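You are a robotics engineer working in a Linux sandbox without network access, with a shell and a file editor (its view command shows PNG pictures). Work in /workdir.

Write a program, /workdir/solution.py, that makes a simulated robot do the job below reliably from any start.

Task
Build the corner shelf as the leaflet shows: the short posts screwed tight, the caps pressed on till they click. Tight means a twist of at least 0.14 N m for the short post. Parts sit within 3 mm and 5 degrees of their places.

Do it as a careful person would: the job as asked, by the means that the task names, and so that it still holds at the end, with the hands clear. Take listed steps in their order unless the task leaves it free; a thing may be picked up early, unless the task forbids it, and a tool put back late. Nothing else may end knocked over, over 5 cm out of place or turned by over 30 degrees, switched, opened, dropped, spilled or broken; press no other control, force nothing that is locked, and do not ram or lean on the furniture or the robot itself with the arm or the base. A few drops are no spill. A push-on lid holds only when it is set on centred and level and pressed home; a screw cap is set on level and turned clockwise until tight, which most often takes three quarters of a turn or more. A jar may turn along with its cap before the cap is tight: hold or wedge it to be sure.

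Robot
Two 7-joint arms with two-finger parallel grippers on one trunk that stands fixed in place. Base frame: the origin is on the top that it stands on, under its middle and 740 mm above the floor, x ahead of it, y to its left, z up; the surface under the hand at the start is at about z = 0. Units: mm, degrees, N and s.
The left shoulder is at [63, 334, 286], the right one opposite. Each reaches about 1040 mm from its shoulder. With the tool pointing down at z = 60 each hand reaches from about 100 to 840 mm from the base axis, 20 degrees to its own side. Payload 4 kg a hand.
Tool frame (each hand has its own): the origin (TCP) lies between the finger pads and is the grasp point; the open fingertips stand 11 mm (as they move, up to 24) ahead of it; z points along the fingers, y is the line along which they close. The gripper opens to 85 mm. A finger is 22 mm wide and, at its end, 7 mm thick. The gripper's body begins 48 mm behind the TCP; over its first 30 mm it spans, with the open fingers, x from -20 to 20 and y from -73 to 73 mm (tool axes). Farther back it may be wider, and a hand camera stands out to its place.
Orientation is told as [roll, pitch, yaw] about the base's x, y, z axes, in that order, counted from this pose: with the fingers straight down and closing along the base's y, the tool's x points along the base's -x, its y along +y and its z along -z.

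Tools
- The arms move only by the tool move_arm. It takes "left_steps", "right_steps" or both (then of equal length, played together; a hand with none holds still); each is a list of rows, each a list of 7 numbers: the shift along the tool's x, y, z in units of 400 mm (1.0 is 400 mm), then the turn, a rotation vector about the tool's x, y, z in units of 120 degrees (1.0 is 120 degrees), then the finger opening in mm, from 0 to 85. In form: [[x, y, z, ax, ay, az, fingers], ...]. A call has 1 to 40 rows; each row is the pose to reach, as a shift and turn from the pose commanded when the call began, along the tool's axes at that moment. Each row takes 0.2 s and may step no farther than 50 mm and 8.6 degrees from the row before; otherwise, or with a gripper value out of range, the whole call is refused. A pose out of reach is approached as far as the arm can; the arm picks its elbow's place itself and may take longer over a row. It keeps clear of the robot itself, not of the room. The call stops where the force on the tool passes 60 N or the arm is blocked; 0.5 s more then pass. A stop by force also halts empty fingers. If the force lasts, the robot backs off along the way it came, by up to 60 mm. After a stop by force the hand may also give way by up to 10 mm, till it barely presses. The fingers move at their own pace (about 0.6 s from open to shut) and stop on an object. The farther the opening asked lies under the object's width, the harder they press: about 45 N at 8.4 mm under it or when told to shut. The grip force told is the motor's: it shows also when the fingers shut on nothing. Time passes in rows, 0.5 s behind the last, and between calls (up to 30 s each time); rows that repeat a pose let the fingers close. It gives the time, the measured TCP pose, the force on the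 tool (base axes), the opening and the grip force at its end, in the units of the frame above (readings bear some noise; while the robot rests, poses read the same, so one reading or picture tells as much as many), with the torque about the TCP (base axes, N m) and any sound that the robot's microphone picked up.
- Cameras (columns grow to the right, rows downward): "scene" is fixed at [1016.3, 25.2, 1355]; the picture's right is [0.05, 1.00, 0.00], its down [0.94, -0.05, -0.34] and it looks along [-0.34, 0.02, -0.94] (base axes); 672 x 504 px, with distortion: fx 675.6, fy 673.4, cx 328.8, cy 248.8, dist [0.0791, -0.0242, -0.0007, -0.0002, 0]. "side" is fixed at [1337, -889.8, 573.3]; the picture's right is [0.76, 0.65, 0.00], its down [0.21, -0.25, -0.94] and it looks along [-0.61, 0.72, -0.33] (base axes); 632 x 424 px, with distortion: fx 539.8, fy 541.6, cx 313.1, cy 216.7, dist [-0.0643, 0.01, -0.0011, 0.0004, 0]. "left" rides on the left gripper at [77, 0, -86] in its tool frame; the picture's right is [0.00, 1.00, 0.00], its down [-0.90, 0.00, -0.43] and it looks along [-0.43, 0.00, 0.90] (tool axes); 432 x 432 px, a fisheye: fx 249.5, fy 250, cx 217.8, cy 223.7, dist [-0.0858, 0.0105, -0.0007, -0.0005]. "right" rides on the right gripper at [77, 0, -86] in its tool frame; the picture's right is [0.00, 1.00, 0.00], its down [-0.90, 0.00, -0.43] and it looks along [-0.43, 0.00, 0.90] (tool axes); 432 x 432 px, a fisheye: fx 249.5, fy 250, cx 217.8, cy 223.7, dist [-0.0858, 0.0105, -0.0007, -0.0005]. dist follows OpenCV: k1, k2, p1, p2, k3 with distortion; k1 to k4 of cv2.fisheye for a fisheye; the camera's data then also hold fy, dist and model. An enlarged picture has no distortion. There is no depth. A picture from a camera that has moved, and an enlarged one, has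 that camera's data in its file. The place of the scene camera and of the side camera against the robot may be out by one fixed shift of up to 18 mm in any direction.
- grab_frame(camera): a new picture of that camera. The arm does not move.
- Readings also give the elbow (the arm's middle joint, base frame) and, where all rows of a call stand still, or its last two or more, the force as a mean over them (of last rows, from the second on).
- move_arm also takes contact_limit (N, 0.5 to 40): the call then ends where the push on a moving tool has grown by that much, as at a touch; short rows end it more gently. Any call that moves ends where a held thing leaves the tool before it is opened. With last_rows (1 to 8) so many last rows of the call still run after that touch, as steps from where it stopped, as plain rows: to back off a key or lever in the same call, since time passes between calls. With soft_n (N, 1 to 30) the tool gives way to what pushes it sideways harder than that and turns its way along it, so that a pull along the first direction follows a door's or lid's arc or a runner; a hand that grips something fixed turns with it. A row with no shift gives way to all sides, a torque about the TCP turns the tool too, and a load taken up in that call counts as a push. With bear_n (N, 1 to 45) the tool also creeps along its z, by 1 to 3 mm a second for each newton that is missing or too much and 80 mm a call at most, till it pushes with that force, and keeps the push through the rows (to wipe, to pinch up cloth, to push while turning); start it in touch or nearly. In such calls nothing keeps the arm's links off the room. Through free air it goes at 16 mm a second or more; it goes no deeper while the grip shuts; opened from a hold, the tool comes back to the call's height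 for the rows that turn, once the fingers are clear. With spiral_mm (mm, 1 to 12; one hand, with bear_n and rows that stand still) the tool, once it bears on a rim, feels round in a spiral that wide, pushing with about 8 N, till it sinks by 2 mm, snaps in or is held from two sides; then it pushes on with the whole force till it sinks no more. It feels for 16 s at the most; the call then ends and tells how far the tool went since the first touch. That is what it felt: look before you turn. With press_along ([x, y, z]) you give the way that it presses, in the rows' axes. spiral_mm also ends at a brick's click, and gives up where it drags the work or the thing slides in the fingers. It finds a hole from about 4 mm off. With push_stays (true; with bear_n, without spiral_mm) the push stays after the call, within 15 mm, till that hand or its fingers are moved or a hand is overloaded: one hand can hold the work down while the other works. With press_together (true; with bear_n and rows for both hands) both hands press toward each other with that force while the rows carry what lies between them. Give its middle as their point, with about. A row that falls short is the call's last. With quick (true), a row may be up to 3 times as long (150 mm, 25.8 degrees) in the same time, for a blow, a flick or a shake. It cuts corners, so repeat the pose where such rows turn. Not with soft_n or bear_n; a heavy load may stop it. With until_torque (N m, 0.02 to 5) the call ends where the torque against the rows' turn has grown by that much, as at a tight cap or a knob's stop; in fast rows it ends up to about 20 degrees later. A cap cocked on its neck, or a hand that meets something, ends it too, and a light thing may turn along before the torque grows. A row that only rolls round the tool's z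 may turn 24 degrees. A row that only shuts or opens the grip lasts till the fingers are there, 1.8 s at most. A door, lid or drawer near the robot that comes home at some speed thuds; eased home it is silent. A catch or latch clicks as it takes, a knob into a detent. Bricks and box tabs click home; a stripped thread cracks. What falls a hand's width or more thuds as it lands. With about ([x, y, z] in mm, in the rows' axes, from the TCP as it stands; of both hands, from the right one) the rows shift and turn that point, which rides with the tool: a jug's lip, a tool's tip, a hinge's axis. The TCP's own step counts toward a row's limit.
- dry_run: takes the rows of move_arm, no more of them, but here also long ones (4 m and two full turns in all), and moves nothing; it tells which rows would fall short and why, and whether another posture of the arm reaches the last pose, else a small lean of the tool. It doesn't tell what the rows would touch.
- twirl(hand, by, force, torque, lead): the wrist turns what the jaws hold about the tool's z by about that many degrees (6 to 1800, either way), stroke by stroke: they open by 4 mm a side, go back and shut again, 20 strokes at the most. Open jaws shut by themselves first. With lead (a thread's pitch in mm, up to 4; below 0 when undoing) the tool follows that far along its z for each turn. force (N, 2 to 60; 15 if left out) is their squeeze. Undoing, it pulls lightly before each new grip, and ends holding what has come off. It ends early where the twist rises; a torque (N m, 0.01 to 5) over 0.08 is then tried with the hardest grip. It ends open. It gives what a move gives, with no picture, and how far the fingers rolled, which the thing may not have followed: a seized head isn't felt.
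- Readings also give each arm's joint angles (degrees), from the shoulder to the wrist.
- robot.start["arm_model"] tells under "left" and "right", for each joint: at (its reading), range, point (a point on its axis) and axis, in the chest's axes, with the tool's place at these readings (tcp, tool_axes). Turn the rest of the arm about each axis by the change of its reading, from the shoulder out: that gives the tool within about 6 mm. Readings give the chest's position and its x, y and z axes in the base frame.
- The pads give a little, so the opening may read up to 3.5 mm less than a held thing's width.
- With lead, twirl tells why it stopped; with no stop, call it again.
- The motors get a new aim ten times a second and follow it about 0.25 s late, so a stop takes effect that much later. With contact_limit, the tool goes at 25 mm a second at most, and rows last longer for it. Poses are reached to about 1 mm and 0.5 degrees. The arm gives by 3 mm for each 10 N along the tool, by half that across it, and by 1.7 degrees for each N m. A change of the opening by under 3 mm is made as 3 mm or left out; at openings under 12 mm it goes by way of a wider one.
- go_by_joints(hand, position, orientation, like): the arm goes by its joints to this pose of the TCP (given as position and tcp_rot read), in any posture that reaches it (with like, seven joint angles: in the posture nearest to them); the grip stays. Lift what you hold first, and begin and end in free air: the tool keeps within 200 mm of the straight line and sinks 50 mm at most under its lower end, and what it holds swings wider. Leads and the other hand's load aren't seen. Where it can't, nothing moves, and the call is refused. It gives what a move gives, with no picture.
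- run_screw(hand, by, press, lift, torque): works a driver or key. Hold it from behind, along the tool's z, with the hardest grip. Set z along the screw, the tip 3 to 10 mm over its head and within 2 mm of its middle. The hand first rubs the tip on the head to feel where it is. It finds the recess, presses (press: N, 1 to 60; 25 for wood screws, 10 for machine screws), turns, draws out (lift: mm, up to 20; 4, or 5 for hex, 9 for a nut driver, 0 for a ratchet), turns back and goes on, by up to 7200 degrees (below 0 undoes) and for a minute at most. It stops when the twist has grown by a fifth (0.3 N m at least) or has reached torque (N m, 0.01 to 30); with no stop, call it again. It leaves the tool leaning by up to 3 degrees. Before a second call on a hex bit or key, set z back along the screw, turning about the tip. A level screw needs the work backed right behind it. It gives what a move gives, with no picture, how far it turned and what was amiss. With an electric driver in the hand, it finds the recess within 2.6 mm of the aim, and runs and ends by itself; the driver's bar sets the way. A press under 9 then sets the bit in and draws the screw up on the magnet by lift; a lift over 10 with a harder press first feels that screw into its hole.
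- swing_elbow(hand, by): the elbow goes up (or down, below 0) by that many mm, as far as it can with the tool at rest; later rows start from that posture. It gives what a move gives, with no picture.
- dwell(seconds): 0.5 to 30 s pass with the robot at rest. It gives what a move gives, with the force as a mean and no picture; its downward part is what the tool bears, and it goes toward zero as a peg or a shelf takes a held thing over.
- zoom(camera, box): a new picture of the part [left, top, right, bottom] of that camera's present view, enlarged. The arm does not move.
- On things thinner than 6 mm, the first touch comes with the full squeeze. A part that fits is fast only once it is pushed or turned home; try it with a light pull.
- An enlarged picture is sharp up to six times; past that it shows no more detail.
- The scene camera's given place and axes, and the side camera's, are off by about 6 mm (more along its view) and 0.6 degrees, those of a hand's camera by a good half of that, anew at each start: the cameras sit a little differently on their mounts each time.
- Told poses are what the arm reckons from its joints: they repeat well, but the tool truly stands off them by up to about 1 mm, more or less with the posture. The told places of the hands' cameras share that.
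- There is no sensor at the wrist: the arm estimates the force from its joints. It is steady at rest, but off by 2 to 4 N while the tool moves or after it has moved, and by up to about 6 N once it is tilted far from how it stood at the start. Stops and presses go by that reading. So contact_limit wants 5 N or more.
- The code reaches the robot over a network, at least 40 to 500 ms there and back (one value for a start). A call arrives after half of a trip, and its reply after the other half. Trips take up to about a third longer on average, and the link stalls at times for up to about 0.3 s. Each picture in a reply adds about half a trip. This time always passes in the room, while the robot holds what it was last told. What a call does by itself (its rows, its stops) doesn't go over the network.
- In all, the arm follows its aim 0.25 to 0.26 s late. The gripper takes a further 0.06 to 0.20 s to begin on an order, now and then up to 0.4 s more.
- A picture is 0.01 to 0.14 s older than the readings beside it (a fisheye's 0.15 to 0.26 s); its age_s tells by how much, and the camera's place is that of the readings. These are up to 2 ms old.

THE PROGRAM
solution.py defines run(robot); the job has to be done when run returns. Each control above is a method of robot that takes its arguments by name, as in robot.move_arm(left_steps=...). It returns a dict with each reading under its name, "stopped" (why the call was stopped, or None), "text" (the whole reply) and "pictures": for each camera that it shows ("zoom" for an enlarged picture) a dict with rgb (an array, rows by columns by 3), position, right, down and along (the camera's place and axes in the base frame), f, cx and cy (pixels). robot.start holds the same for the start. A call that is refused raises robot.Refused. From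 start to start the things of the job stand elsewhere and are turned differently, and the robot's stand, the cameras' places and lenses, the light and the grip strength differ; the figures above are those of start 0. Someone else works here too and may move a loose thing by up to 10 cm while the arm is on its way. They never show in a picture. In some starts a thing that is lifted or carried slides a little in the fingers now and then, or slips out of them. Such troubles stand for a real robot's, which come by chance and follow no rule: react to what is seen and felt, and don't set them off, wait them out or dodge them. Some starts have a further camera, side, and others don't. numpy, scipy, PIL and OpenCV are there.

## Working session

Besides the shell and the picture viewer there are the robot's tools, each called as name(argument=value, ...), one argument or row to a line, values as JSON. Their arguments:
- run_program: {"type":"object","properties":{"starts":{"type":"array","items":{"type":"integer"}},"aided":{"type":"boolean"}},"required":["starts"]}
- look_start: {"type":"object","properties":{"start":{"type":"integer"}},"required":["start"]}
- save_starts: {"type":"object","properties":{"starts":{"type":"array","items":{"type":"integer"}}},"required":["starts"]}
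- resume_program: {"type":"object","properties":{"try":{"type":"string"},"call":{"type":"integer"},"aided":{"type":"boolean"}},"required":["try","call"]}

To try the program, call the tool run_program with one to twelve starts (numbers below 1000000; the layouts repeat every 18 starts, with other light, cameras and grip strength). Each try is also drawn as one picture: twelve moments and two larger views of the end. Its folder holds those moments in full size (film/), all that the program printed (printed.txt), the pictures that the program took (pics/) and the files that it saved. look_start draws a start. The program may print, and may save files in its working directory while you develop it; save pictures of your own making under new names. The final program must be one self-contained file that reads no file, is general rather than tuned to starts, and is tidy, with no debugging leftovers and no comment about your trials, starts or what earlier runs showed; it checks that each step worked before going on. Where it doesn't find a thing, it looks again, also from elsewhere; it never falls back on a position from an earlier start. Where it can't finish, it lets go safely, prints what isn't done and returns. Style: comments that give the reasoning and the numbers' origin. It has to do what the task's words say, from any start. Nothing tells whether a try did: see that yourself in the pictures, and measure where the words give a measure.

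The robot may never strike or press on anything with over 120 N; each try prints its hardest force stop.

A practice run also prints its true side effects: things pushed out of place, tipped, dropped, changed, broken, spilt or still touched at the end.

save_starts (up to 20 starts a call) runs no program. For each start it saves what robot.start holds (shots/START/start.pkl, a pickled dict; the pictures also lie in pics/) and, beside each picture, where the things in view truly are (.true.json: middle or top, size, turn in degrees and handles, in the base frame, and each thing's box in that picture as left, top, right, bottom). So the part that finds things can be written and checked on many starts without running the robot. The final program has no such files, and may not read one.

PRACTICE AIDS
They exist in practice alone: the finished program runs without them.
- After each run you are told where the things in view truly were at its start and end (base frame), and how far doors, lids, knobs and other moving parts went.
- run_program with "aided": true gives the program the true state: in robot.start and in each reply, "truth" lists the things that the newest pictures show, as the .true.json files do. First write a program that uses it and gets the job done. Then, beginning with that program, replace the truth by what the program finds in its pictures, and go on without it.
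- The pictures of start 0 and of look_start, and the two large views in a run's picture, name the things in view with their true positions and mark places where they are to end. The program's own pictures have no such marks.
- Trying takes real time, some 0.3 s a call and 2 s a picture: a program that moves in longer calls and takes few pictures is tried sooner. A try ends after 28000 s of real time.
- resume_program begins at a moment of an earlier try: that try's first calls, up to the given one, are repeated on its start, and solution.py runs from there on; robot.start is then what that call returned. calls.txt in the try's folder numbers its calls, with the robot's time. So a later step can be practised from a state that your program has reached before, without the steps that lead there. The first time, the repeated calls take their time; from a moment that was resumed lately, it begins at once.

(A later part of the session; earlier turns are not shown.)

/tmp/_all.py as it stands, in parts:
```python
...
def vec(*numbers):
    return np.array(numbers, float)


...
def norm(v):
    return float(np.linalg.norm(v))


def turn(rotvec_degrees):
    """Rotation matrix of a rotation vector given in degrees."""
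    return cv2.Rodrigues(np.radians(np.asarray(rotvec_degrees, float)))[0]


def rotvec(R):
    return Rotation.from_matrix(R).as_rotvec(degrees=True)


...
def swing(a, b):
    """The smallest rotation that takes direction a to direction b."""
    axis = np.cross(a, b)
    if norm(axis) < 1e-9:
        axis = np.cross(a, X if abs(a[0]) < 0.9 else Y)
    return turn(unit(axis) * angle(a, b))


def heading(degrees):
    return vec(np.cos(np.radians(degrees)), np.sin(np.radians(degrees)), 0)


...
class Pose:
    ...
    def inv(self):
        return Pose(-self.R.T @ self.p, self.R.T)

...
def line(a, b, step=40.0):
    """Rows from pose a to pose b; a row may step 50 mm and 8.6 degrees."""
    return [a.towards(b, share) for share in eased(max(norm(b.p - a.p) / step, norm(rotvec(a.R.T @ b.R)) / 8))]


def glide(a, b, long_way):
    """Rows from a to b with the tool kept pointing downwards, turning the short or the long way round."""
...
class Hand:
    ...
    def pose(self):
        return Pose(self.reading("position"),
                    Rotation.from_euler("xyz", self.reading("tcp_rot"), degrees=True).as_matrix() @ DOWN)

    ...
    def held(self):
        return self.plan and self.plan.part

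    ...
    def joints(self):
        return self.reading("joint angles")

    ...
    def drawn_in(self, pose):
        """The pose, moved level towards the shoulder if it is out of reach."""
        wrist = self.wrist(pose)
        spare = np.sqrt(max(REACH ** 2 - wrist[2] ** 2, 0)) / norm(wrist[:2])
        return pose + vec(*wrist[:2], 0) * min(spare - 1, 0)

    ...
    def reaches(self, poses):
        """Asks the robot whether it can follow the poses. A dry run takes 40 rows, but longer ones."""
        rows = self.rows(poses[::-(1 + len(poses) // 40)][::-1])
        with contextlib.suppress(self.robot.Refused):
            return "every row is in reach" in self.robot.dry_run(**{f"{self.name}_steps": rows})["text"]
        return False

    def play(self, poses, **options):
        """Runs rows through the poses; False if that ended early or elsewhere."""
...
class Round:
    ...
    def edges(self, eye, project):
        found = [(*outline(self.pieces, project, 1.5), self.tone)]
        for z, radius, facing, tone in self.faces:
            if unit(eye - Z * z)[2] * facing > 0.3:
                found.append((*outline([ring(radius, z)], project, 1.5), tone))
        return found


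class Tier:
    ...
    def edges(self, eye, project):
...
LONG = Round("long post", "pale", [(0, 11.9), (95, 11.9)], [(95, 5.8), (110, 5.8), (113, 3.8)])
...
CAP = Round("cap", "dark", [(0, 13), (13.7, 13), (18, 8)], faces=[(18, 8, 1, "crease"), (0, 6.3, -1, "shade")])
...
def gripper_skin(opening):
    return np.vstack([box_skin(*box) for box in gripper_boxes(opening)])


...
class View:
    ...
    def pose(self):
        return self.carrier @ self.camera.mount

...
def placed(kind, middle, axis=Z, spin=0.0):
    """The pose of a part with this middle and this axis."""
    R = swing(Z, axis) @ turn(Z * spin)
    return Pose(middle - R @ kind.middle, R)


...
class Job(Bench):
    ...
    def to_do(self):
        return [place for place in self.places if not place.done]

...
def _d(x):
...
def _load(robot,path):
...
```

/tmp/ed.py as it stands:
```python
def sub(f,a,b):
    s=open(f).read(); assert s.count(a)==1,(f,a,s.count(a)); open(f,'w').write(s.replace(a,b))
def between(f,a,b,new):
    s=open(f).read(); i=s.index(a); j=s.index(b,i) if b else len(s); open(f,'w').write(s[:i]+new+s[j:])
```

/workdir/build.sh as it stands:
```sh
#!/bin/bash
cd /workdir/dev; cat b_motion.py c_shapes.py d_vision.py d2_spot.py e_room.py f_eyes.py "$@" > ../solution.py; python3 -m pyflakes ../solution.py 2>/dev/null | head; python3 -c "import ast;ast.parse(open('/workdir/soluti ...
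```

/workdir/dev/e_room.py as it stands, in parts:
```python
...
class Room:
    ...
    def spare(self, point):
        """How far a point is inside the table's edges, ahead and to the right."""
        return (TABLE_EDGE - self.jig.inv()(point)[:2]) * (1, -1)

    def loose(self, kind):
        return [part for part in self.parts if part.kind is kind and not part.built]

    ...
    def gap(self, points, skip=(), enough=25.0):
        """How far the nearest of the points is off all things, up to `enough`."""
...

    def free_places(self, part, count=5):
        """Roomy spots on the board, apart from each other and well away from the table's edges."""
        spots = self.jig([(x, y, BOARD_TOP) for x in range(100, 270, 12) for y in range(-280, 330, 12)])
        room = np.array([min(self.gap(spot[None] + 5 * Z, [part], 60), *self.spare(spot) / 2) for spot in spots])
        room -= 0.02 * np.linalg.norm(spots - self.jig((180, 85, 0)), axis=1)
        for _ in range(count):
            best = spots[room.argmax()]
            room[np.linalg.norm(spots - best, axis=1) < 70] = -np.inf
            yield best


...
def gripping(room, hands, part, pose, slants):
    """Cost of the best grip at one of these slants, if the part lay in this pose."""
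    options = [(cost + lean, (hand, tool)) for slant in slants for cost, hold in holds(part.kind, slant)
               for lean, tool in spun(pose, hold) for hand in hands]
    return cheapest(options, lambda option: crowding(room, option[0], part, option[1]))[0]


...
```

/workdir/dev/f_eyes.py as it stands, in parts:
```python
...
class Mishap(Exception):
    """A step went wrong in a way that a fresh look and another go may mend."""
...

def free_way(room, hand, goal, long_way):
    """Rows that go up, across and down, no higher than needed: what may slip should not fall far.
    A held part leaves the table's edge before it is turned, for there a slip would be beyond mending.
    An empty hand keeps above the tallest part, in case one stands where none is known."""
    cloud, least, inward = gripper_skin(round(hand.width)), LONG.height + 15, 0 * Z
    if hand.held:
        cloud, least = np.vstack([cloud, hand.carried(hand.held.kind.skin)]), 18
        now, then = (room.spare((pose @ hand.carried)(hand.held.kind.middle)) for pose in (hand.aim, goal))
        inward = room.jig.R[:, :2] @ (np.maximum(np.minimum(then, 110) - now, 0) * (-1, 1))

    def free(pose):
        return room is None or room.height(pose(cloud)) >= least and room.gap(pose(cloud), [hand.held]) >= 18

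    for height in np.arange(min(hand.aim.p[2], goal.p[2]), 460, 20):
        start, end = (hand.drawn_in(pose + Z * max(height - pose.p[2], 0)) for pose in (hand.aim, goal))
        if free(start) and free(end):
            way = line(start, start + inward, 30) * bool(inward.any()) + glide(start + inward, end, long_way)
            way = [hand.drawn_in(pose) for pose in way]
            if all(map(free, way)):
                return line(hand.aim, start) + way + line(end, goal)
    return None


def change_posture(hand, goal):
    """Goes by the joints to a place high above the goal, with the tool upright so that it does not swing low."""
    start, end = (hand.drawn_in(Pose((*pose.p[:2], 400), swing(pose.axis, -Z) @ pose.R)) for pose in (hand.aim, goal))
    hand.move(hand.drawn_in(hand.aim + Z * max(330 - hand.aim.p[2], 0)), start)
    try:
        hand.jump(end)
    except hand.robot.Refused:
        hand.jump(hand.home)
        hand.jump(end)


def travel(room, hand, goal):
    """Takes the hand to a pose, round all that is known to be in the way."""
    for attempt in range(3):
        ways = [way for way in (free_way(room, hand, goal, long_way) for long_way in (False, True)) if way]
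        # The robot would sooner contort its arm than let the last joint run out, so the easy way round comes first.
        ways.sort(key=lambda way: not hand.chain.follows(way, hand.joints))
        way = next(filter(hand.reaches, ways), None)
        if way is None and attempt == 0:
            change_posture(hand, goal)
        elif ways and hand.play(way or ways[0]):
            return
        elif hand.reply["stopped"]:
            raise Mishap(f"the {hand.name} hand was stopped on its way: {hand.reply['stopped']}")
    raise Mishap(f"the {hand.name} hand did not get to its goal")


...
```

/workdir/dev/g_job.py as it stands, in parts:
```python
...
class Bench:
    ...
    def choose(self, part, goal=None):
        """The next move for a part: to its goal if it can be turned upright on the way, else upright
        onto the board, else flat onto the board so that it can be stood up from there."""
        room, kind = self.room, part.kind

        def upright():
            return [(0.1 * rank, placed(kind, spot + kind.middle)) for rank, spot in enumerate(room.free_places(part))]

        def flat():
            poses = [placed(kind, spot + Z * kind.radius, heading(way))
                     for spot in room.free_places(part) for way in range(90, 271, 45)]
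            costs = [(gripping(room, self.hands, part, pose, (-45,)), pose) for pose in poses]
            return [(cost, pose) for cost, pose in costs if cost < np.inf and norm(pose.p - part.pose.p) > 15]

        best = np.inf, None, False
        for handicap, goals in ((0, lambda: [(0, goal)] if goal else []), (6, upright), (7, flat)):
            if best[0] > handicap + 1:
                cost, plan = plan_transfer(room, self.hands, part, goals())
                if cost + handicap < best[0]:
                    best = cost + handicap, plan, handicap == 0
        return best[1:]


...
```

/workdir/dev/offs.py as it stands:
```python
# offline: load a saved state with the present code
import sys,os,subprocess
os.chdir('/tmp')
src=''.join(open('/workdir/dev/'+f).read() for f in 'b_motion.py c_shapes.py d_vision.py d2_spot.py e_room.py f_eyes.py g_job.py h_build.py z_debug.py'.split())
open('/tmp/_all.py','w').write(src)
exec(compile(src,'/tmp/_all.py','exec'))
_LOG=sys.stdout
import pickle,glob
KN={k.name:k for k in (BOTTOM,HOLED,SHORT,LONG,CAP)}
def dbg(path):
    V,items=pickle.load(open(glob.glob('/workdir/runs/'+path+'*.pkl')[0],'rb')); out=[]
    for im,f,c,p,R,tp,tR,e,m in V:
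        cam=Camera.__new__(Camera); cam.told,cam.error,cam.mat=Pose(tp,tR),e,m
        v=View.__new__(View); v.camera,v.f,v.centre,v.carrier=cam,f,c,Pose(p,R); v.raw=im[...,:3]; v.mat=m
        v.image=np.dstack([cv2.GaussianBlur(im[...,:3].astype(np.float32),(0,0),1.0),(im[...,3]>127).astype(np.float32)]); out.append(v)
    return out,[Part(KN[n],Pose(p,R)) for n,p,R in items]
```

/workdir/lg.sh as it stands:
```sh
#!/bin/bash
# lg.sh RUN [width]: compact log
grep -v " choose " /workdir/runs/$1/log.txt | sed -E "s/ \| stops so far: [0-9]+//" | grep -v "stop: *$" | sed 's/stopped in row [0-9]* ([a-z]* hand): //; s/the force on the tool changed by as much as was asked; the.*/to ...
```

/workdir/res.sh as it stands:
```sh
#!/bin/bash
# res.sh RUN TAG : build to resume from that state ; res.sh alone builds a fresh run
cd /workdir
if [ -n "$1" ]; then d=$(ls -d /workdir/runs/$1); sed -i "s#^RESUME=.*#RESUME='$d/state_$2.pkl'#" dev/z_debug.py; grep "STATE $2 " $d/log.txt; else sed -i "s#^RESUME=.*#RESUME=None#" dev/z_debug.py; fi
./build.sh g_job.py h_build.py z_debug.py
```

```bash
cd /workdir && cat > /tmp/p.py <<'EOF'
exec(open('/tmp/ed.py').read())
f='dev/f_eyes.py'
between(f,'def free_way(','def change_posture(','''def free_way(room, hand, goal, long_way=False):
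    """Rows that go up and across to above the goal, no higher than needed: what may slip should not fall far.
    An empty hand keeps above the tallest part, in case one stands where none is known."""
    cloud, least = gripper_skin(round(hand.width)), LONG.height + 15
    if hand.held:
        cloud, least = np.vstack([cloud, hand.carried(hand.held.kind.skin)]), 18

    def free(pose):
        return room is None or room.height(pose(cloud)) >= least and room.gap(pose(cloud), [hand.held]) >= 18

    for height in np.arange(min(hand.aim.p[2], goal.p[2]), 460, 20):
        start, end = (hand.drawn_in(pose + Z * max(height - pose.p[2], 0)) for pose in (hand.aim, goal))
        if free(start) and free(end):
            way = [hand.drawn_in(pose) for pose in glide(start, end, long_way)]
            if all(map(free, way)):
                return line(hand.aim, start) + way
    return None


def set_off(room, hand, goal):
    """Prepares for a turn of the tool. A held part first leaves the table's edge, where a slip would be beyond
    mending. A wrist that is straight or bent backwards is righted, or the robot would throw its elbow down to turn."""
    ready = hand.aim
    if hand.held:
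        now, then = (room.spare((pose @ hand.carried)(hand.held.kind.middle)) for pose in (hand.aim, goal))
        ready += room.jig.R[:, :2] @ (np.maximum(np.minimum(then, 110) - now, 0) * (-1, 1))
    if hand.joints[5] < 15:
        ready = Pose(ready.p, swing(ready.axis, -Z) @ ready.R)
    change = hand.aim.inv() @ ready
    if norm(rotvec(hand.aim.R.T @ goal.R)) > 10 and norm(change.p) + norm(rotvec(change.R)) > 3:
        way = free_way(room, hand, ready)
        if way and hand.reaches(way) and not hand.play(way) and hand.reply["stopped"]:
            raise Mishap(f"the {hand.name} hand was stopped as it set off: {hand.reply['stopped']}")


''')
sub(f,'''    for attempt in range(3):
        ways = [way for way in (free_way(room, hand, goal, long_way) for long_way in (False, True)) if way]
''','''    set_off(room, hand, goal)
    for attempt in range(3):
        ways = [free_way(room, hand, goal, long_way) for long_way in (False, True)]
        ways = [way + line(way[-1], goal) for way in ways if way]
''')
f='dev/e_room.py'
sub(f,'def free_places(self, part, count=5):','def free_places(self, part, count):')
sub(f,'"""Roomy spots on the board, apart from each other and well away from the table\'s edges."""','"""Roomy spots on the board, apart from each other and well away from the table\'s edges, each with a cost."""')
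sub(f,'''        for _ in range(count):
            best = spots[room.argmax()]
            room[np.linalg.norm(spots - best, axis=1) < 70] = -np.inf
            yield best''','''        for rank in range(count):
            best = spots[room.argmax()]
            room[np.linalg.norm(spots - best, axis=1) < 70] = -np.inf
            yield 0.1 * rank, best''')
f='dev/g_job.py'
between(f,'        def upright():','        best = np.inf, None, False','''        def upright():
            return [(cost, placed(kind, spot + kind.middle)) for cost, spot in room.free_places(part, 8)]

        def flat():
            poses = [(cost, placed(kind, spot + Z * kind.radius, heading(way)))
                     for cost, spot in room.free_places(part, 12) for way in range(90, 271, 45)]
            poses = [(cost + gripping(room, self.hands, part, pose, (-45,)), pose) for cost, pose in poses]
            return [(cost, pose) for cost, pose in poses if cost < np.inf and norm(pose.p - part.pose.p) > 15]

''')
EOF
python3 /tmp/p.py; awk 'length>120{print FILENAME": "FNR}' dev/[b-h]_*.py; grep -n "free_places" dev/*.py | grep -v old
cat > /tmp/t.py <<'EOF'
exec(open('/workdir/dev/offs.py').read())
import time
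b=_load(None,'/workdir/runs/042_start501/state_c759.pkl'); room=b.room
part=room.loose(CAP)[0]; part.pose=part.pose+(vec(697,55.3,9.6)-part.middle)
print(_d(part),[ (c,s) for c,s in room.free_places(part,12)])
t=time.time(); plan,final=b.choose(part,b.to_do[0].pose+Z*2.5); print(time.time()-t)
for i in range(3):
    if plan is None or final: break
    part.pose=plan.goal; print(_d(part)); plan,final=b.choose(part,b.to_do[0].pose+Z*2.5)
EOF
python3 /tmp/t.py
```

```text
dev/e_room.py:96:    def free_places(self, part, count):
dev/final032.py:915:    def free_places(self, part, count=5):
dev/final032.py:1686:            return [(0.1 * rank, placed(kind, spot + kind.middle)) for rank, spot in enumerate(room.free_places(part))]
dev/final032.py:1690:                     for spot in room.free_places(part) for way in range(90, 271, 45)]
dev/g_job.py:428:            return [(cost, placed(kind, spot + kind.middle)) for cost, spot in room.free_places(part, 8)]
dev/g_job.py:432:                     for cost, spot in room.free_places(part, 12) for way in range(90, 271, 45)]
C[697.   55.3   9.6] t180 b132 [(0.0, array([537.3, 156.9,  15.2])), (0.1, array([561.7, -83.1,  15.2])), (0.2, array([465.2, 192.8,  15.1])), (0.30000000000000004, array([537.2, 228.9,  15.3])), (0.4, array([489.7, -95.2,  15.1])), (0.5, array([ 538. , -275.1,   15.1])), (0.6000000000000001, array([ 537.8, -155.1,   15.1])), (0.7000000000000001, array([537.1, 300.9,  15.3])), (0.8, array([609.3, 181. ,  15.4])), (0.9, array([549.4,  84.9,  15.2])), (1.0, array([ 466.1, -299.2,   14.9])), (1.1, array([621.6, -35. ,  15.3]))]
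 1367/  11 choose [C[697.   55.3   9.6] t180 b132, P[391.9 120.7 218.3] lean180 cam0] => [left P[697.1  71.6  27.9] lean45 cam90 -> P[609.3 199.3  44.7] lean45 cam-90 open 40/40, False]   (11s)
10.605993270874023
C[609.3 181.   28.4] t90 b-90
 1367/  26 choose [C[609.3 181.   28.4] t90 b-90, P[391.9 120.7 218.3] lean180 cam0] => [right P[609.3 166.2  41.1] lean53 cam90 -> P[379.3 120.6 242.1] lean37 cam-180 open 40/40, True]   (15s)
```

```bash
cd /workdir && ./res.sh 042_start510 c192 && sed -i 's/^STOP=99/STOP=4/' solution.py
```

```text
  397/ 549 STATE c192 call 192
```

resume_program(
  try="042_start510",
  call=192,
  aided=true,
)

```text
start 510: the program ran to its end; ended at 820 s after 122 calls; force stops 0; side effects: none; picture: runs/043_start510/film.png
truly, at the start (base frame, mm): holed tier middle [450.0, -290.0, 53.0], turned 90.0 degrees; holed tier middle [450.0, 220.0, 53.0], turned 90.0 degrees; long post middle [600.0, 170.0, 72.0], turned 90.0 degrees; long post middle [600.0, 235.0, 72.0], turned 90.0 degrees; long post middle [600.0, 300.0, 72.0], turned 90.0 degrees; short post middle [683.0, -201.0, 15.0], turned -57.0 degrees; post cap middle [535.0, -393.0, 24.0], turned -132.0 degrees; short post middle [646.0, -428.0, 27.0], turned 88.0 degrees; post cap middle [685.0, -105.0, 9.0], turned -160.0 degrees; short post middle [562.0, -163.0, 27.0], turned 142.0 degrees; post cap middle [554.0, 167.0, 24.0], turned -52.0 degrees; studded bottom tier middle [450.0, -35.0, 32.0], turned 90.0 degrees; corner shelf kit board middle [495.0, -35.0, 20.0], turned 90.0 degrees; corner shelf leaflet middle [194.0, -37.0, 133.0], turned 92.0 degrees
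truly, at the end (base frame, mm): holed tier middle [450.0, -291.0, 53.0], turned 90.0 degrees; holed tier middle [450.0, 219.0, 53.0], turned 90.0 degrees; long post middle [600.0, 170.0, 72.0], turned 90.0 degrees; long post middle [600.0, 235.0, 72.0], turned 90.0 degrees; long post middle [600.0, 300.0, 72.0], turned 90.0 degrees; short post middle [394.0, -95.0, 80.0], turned -43.0 degrees; post cap middle [535.0, -393.0, 24.0], turned -132.0 degrees; short post middle [509.0, -93.0, 80.0], turned -74.0 degrees; post cap middle [685.0, -105.0, 9.0], turned -160.0 degrees; short post middle [392.0, 20.0, 80.0], turned -48.0 degrees; post cap middle [554.0, 167.0, 24.0], turned -52.0 degrees; corner shelf leaflet middle [194.0, -37.0, 133.0], turned 92.0 degrees; studded bottom tier middle [452.0, -35.0, 32.0], turned 91.0 degrees; corner shelf kit board middle [495.0, -35.0, 20.0], turned 90.0 degrees; seat cover middle [289.0, 569.0, 58.0], its own corners [[418.0, 686.0, 59.0], [170.0, 691.0, 59.0], [163.0, 458.0, 59.0], [411.0, 454.0, 59.0]], 100% lying open; stool seat board middle [290.0, 570.0, 49.0], turned 180.0 degrees
truly, parts that move: island right top drawer slides from 0 (shut) to 351 (open) mm: 0 at the start, 0 to 0 on the way, 0 at the end
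```

```bash
cd /workdir && ./lg.sh 043_start510 230 | head -40
```

```text
397 STATE c192 call 192
397 === WORK 2 short post
407 inspect [[645.6 -427.7 14.8], 25] => [S[645.4 -427.7 25.9] t90 b178] #1 (11s)
425 approach [right, S[645.9 -428.2 25.9] t90 b178, P[645.2 -427.7 42.9] lean37 cam-2, 37.20] => None s0.8 TRUE-s [0.1 0.2 1.1] t90 y88.0 #2 (15s)
428 take [right P[647.2 -427.8 44.5] lean37 cam-2 -> P[506.5 -110.8 85.1] lean53 cam-89 open 37/37] => None (23.2, array([-24.2, 40.9, -15.7, 113.1, -14. , -9.4, 28.1])) (21s)
438 look_in_hand [right] => None st 0.77 0.77 wide 0.86 | t0->0 shift [-0.2 -0. -0.3] | TRUE-s [0.4 -1.3 0. ] t0 y-75.0 #3 (3s)
445 feel -46.0 went -30.3 True
446 sound_out [right, short post, P[506.5 -110.6 79.6] lean53 cam-89] => 0.66 peg s0.60[506.2 -93. 31.8]TRUE-s [0.8 -1. 100.2] t0 y-75.0 (13s)
451 feel -18.7 went -10.3 True
454 let_go [right] => None (3s)
454 set_on [short post] => None (77s)
465 approach [right, S[505.9 -93.6 84.8] t0 b0, P[506.2 -93. 108.4] lean0 cam-90, 37.20] => None s0.8 TRUE-s [0.1 -0.4 0.2] t0 y-75.0 #4 (10s)
465 twirl {'hand': 'right', 'by': 1800, 'force': 20, 'torque': 0.2, 'lead': 1.25} -> [505.2, -94.2, 105.2] [-0.02, -0.07, 0.01] stop: None | fingers rolled: 980.0 strokes: 6
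536 twirl {'hand': 'right', 'by': 1800, 'force': 20, 'torque': 0.2, 'lead': 1.25} -> [504.9, -95.9, 104.9] [0.15, -0.17, -0.01] stop: the twist at the wrist rose to the torque asked for | fingers rolled: 435.0 strokes: 5
586 twirl {'hand': 'right', 'by': 45, 'force': 20, 'torque': 0.22, 'lead': 1.25} -> [505.3, -95.8, 105.2] [0.18, -0.5, 0.07] stop: the twist at the wrist rose to the torque asked for | fingers rolled: 1.0 strokes: 2
608 review [right] => None s0.02 s0.01 s0.01 s0.03 s0.01 #5 (13s)
608 STATE c253 call 253
608 === WORK 3 short post
620 inspect [[561.5 -162.7 14.8], 25] => [S[563.7 -159.9 26.7] t90 b-128] #6 (12s)
636 approach [right, S[564.7 -160.4 26.7] t90 b-128, P[554.8 -171.1 43.6] lean37 cam52, 37.20] => None s0.7 TRUE-s [-0.7 0.4 0.3] t90 y142.0 #7 (15s)
638 take [right P[555.5 -171.7 44.2] lean37 cam52 -> P[398.6 4.8 99.1] lean53 cam-60 open 37/37] => None (24.0, array([-26.5, 46.1, -41.7, 118.3, -15.4, -0.9, 68.3])) (19s)
650 look_in_hand [right] => None st 0.79 0.79 wide 0.80 | t1->1 shift [-0.2 -0.1 -0.3] | TRUE-s [0.4 0.4 -0.7] t1 y-49.0 #8 (3s)
650 sound_out [right, short post, P[398.1 6.1 93.4] lean53 cam-60] => 0.00 peg s0.90[389.1 21.1 31.8]TRUE-s [-0.1 -2.1 100.2] t1 y-49.0 (0s)
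657 play right {'contact_limit': 8} 12 goal [398.6 7.1 89.5] at [398.3 5.7 105.3] F [-2.7 0.3 -2. ] w 23.7 T [2.9 -0.8 -1.8] stop: touch
657 feel -18.0 went -2.2 True
662 play right {'bear_n': 8, 'spiral_mm': 4} 5 goal [398.3 5.7 105.3] at [398.3 4.1 99.2] F [-0.9 -0.6 -1.4] w 23.7 T [3.8 0.1 -0.8] stop: it sank and bears again, or is held from two sides; the com | the right tool went since the
664 let_go [right] => None (3s)
664 set_on [short post] => None (81s)
675 approach [right, S[388.8 19.7 84.8] t0 b0, P[389.1 21.1 108.4] lean0 cam-60, 37.20] => None s0.7 TRUE-s [1.2 -0.7 0.2] t0 y-49.0 #9 (9s)
675 twirl {'hand': 'right', 'by': 1800, 'force': 20, 'torque': 0.2, 'lead': 1.25} -> [389.7, 19.1, 105.6] [0.07, -0.21, -0.09] stop: None | fingers rolled: 820.0 strokes: 6
735 twirl {'hand': 'right', 'by': 1800, 'force': 20, 'torque': 0.2, 'lead': 1.25} -> [390.5, 19.8, 104.0] [0.23, -0.3, -0.13] stop: the twist at the wrist rose to the torque asked for | fingers rolled: 605.0 strokes: 6
797 twirl {'hand': 'right', 'by': 45, 'force': 20, 'torque': 0.22, 'lead': 1.25} -> [390.8, 20.1, 104.2] [0.37, 0.04, 0.14] stop: the twist at the wrist rose to the torque asked for | fingers rolled: 2.0 strokes: 2
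819 review [right] => None b0.79[368.4 -121.6 22. ] b0.81[368.4 -121.6 21.9] s0.59[393.3 -94.7 32.3] s0.61[508.8 -92.5 31.8] s0.66[391.5 20. 33. ] #10 (9s)
819 STOPPED
```

```bash
cd /workdir && ./res.sh 042_start501 c759 && grep -n "^STOP=\|^SYNC=" solution.py
```

```text
 1367/2142 STATE c759 call 759
2200:SYNC=False
2202:STOP=99
```

resume_program(
  try="042_start501",
  call=759,
  aided=true,
)

```text
start 501: the program ran to its end; ended at 1512 s after 93 calls; force stops 0; side effects: none; picture: runs/044_start501/film.png
truly, at the start (base frame, mm): holed tier middle [450.0, -190.0, 53.0], turned 90.0 degrees; holed tier middle [450.0, 320.0, 53.0], turned 90.0 degrees; long post middle [600.0, 270.0, 72.0], turned 90.0 degrees; long post middle [600.0, 335.0, 72.0], turned 90.0 degrees; long post middle [600.0, 400.0, 72.0], turned 90.0 degrees; short post middle [565.0, -267.0, 27.0], turned 47.0 degrees; post cap middle [579.0, 20.0, 24.0], turned 166.0 degrees; short post middle [568.0, -380.0, 12.0], turned -87.0 degrees; post cap middle [697.0, 54.0, 9.0], turned -100.0 degrees; short post middle [629.0, -139.0, 27.0], turned -128.0 degrees; post cap middle [641.0, 152.0, 24.0], turned 6.0 degrees; corner shelf leaflet middle [195.0, 55.0, 133.0], turned 89.0 degrees; studded bottom tier middle [450.0, 65.0, 32.0], turned 90.0 degrees; corner shelf kit board middle [495.0, 65.0, 20.0], turned 90.0 degrees
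truly, at the end (base frame, mm): holed tier middle [451.0, 65.0, 219.0], turned 90.0 degrees; holed tier middle [451.0, 64.0, 115.0], turned 90.0 degrees; long post middle [391.0, 121.0, 168.0], turned 68.0 degrees; long post middle [506.0, 6.0, 168.0], turned 47.0 degrees; long post middle [391.0, 6.0, 168.0], turned 49.0 degrees; short post middle [392.0, 121.0, 80.0], turned -73.0 degrees; post cap middle [506.0, 6.0, 225.0], turned -88.0 degrees; short post middle [392.0, 6.0, 80.0], turned -168.0 degrees; post cap middle [391.0, 121.0, 225.0], turned -19.0 degrees; short post middle [507.0, 6.0, 80.0], turned -100.0 degrees; post cap middle [391.0, 6.0, 225.0], turned 39.0 degrees; seat cover middle [288.0, 669.0, 58.0], its own corners [[418.0, 786.0, 59.0], [170.0, 791.0, 59.0], [163.0, 559.0, 59.0], [411.0, 554.0, 59.0]], 100% lying open; stool seat board middle [290.0, 670.0, 49.0], turned 180.0 degrees
truly, parts that move: first panel cam turns from 0 (shut) to 170 (open) degrees: -0 at the start, -0 to -0 on the way, -0 at the end; island right top drawer slides from 0 (shut) to 351 (open) mm: 0 at the start, 0 to 0 on the way, 0 at the end
```

```bash
cd /workdir && ./res.sh >/dev/null; ./build.sh g_job.py h_build.py && cp solution.py dev/final045.py && mkdir -p dev/old045 && cp dev/[b-h]*_*.py dev/old045/ && wc -l solution.py && grep -n "open(\|truth\|_LOG\|RESUME" solution.py
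```

```text
2065 solution.py
```

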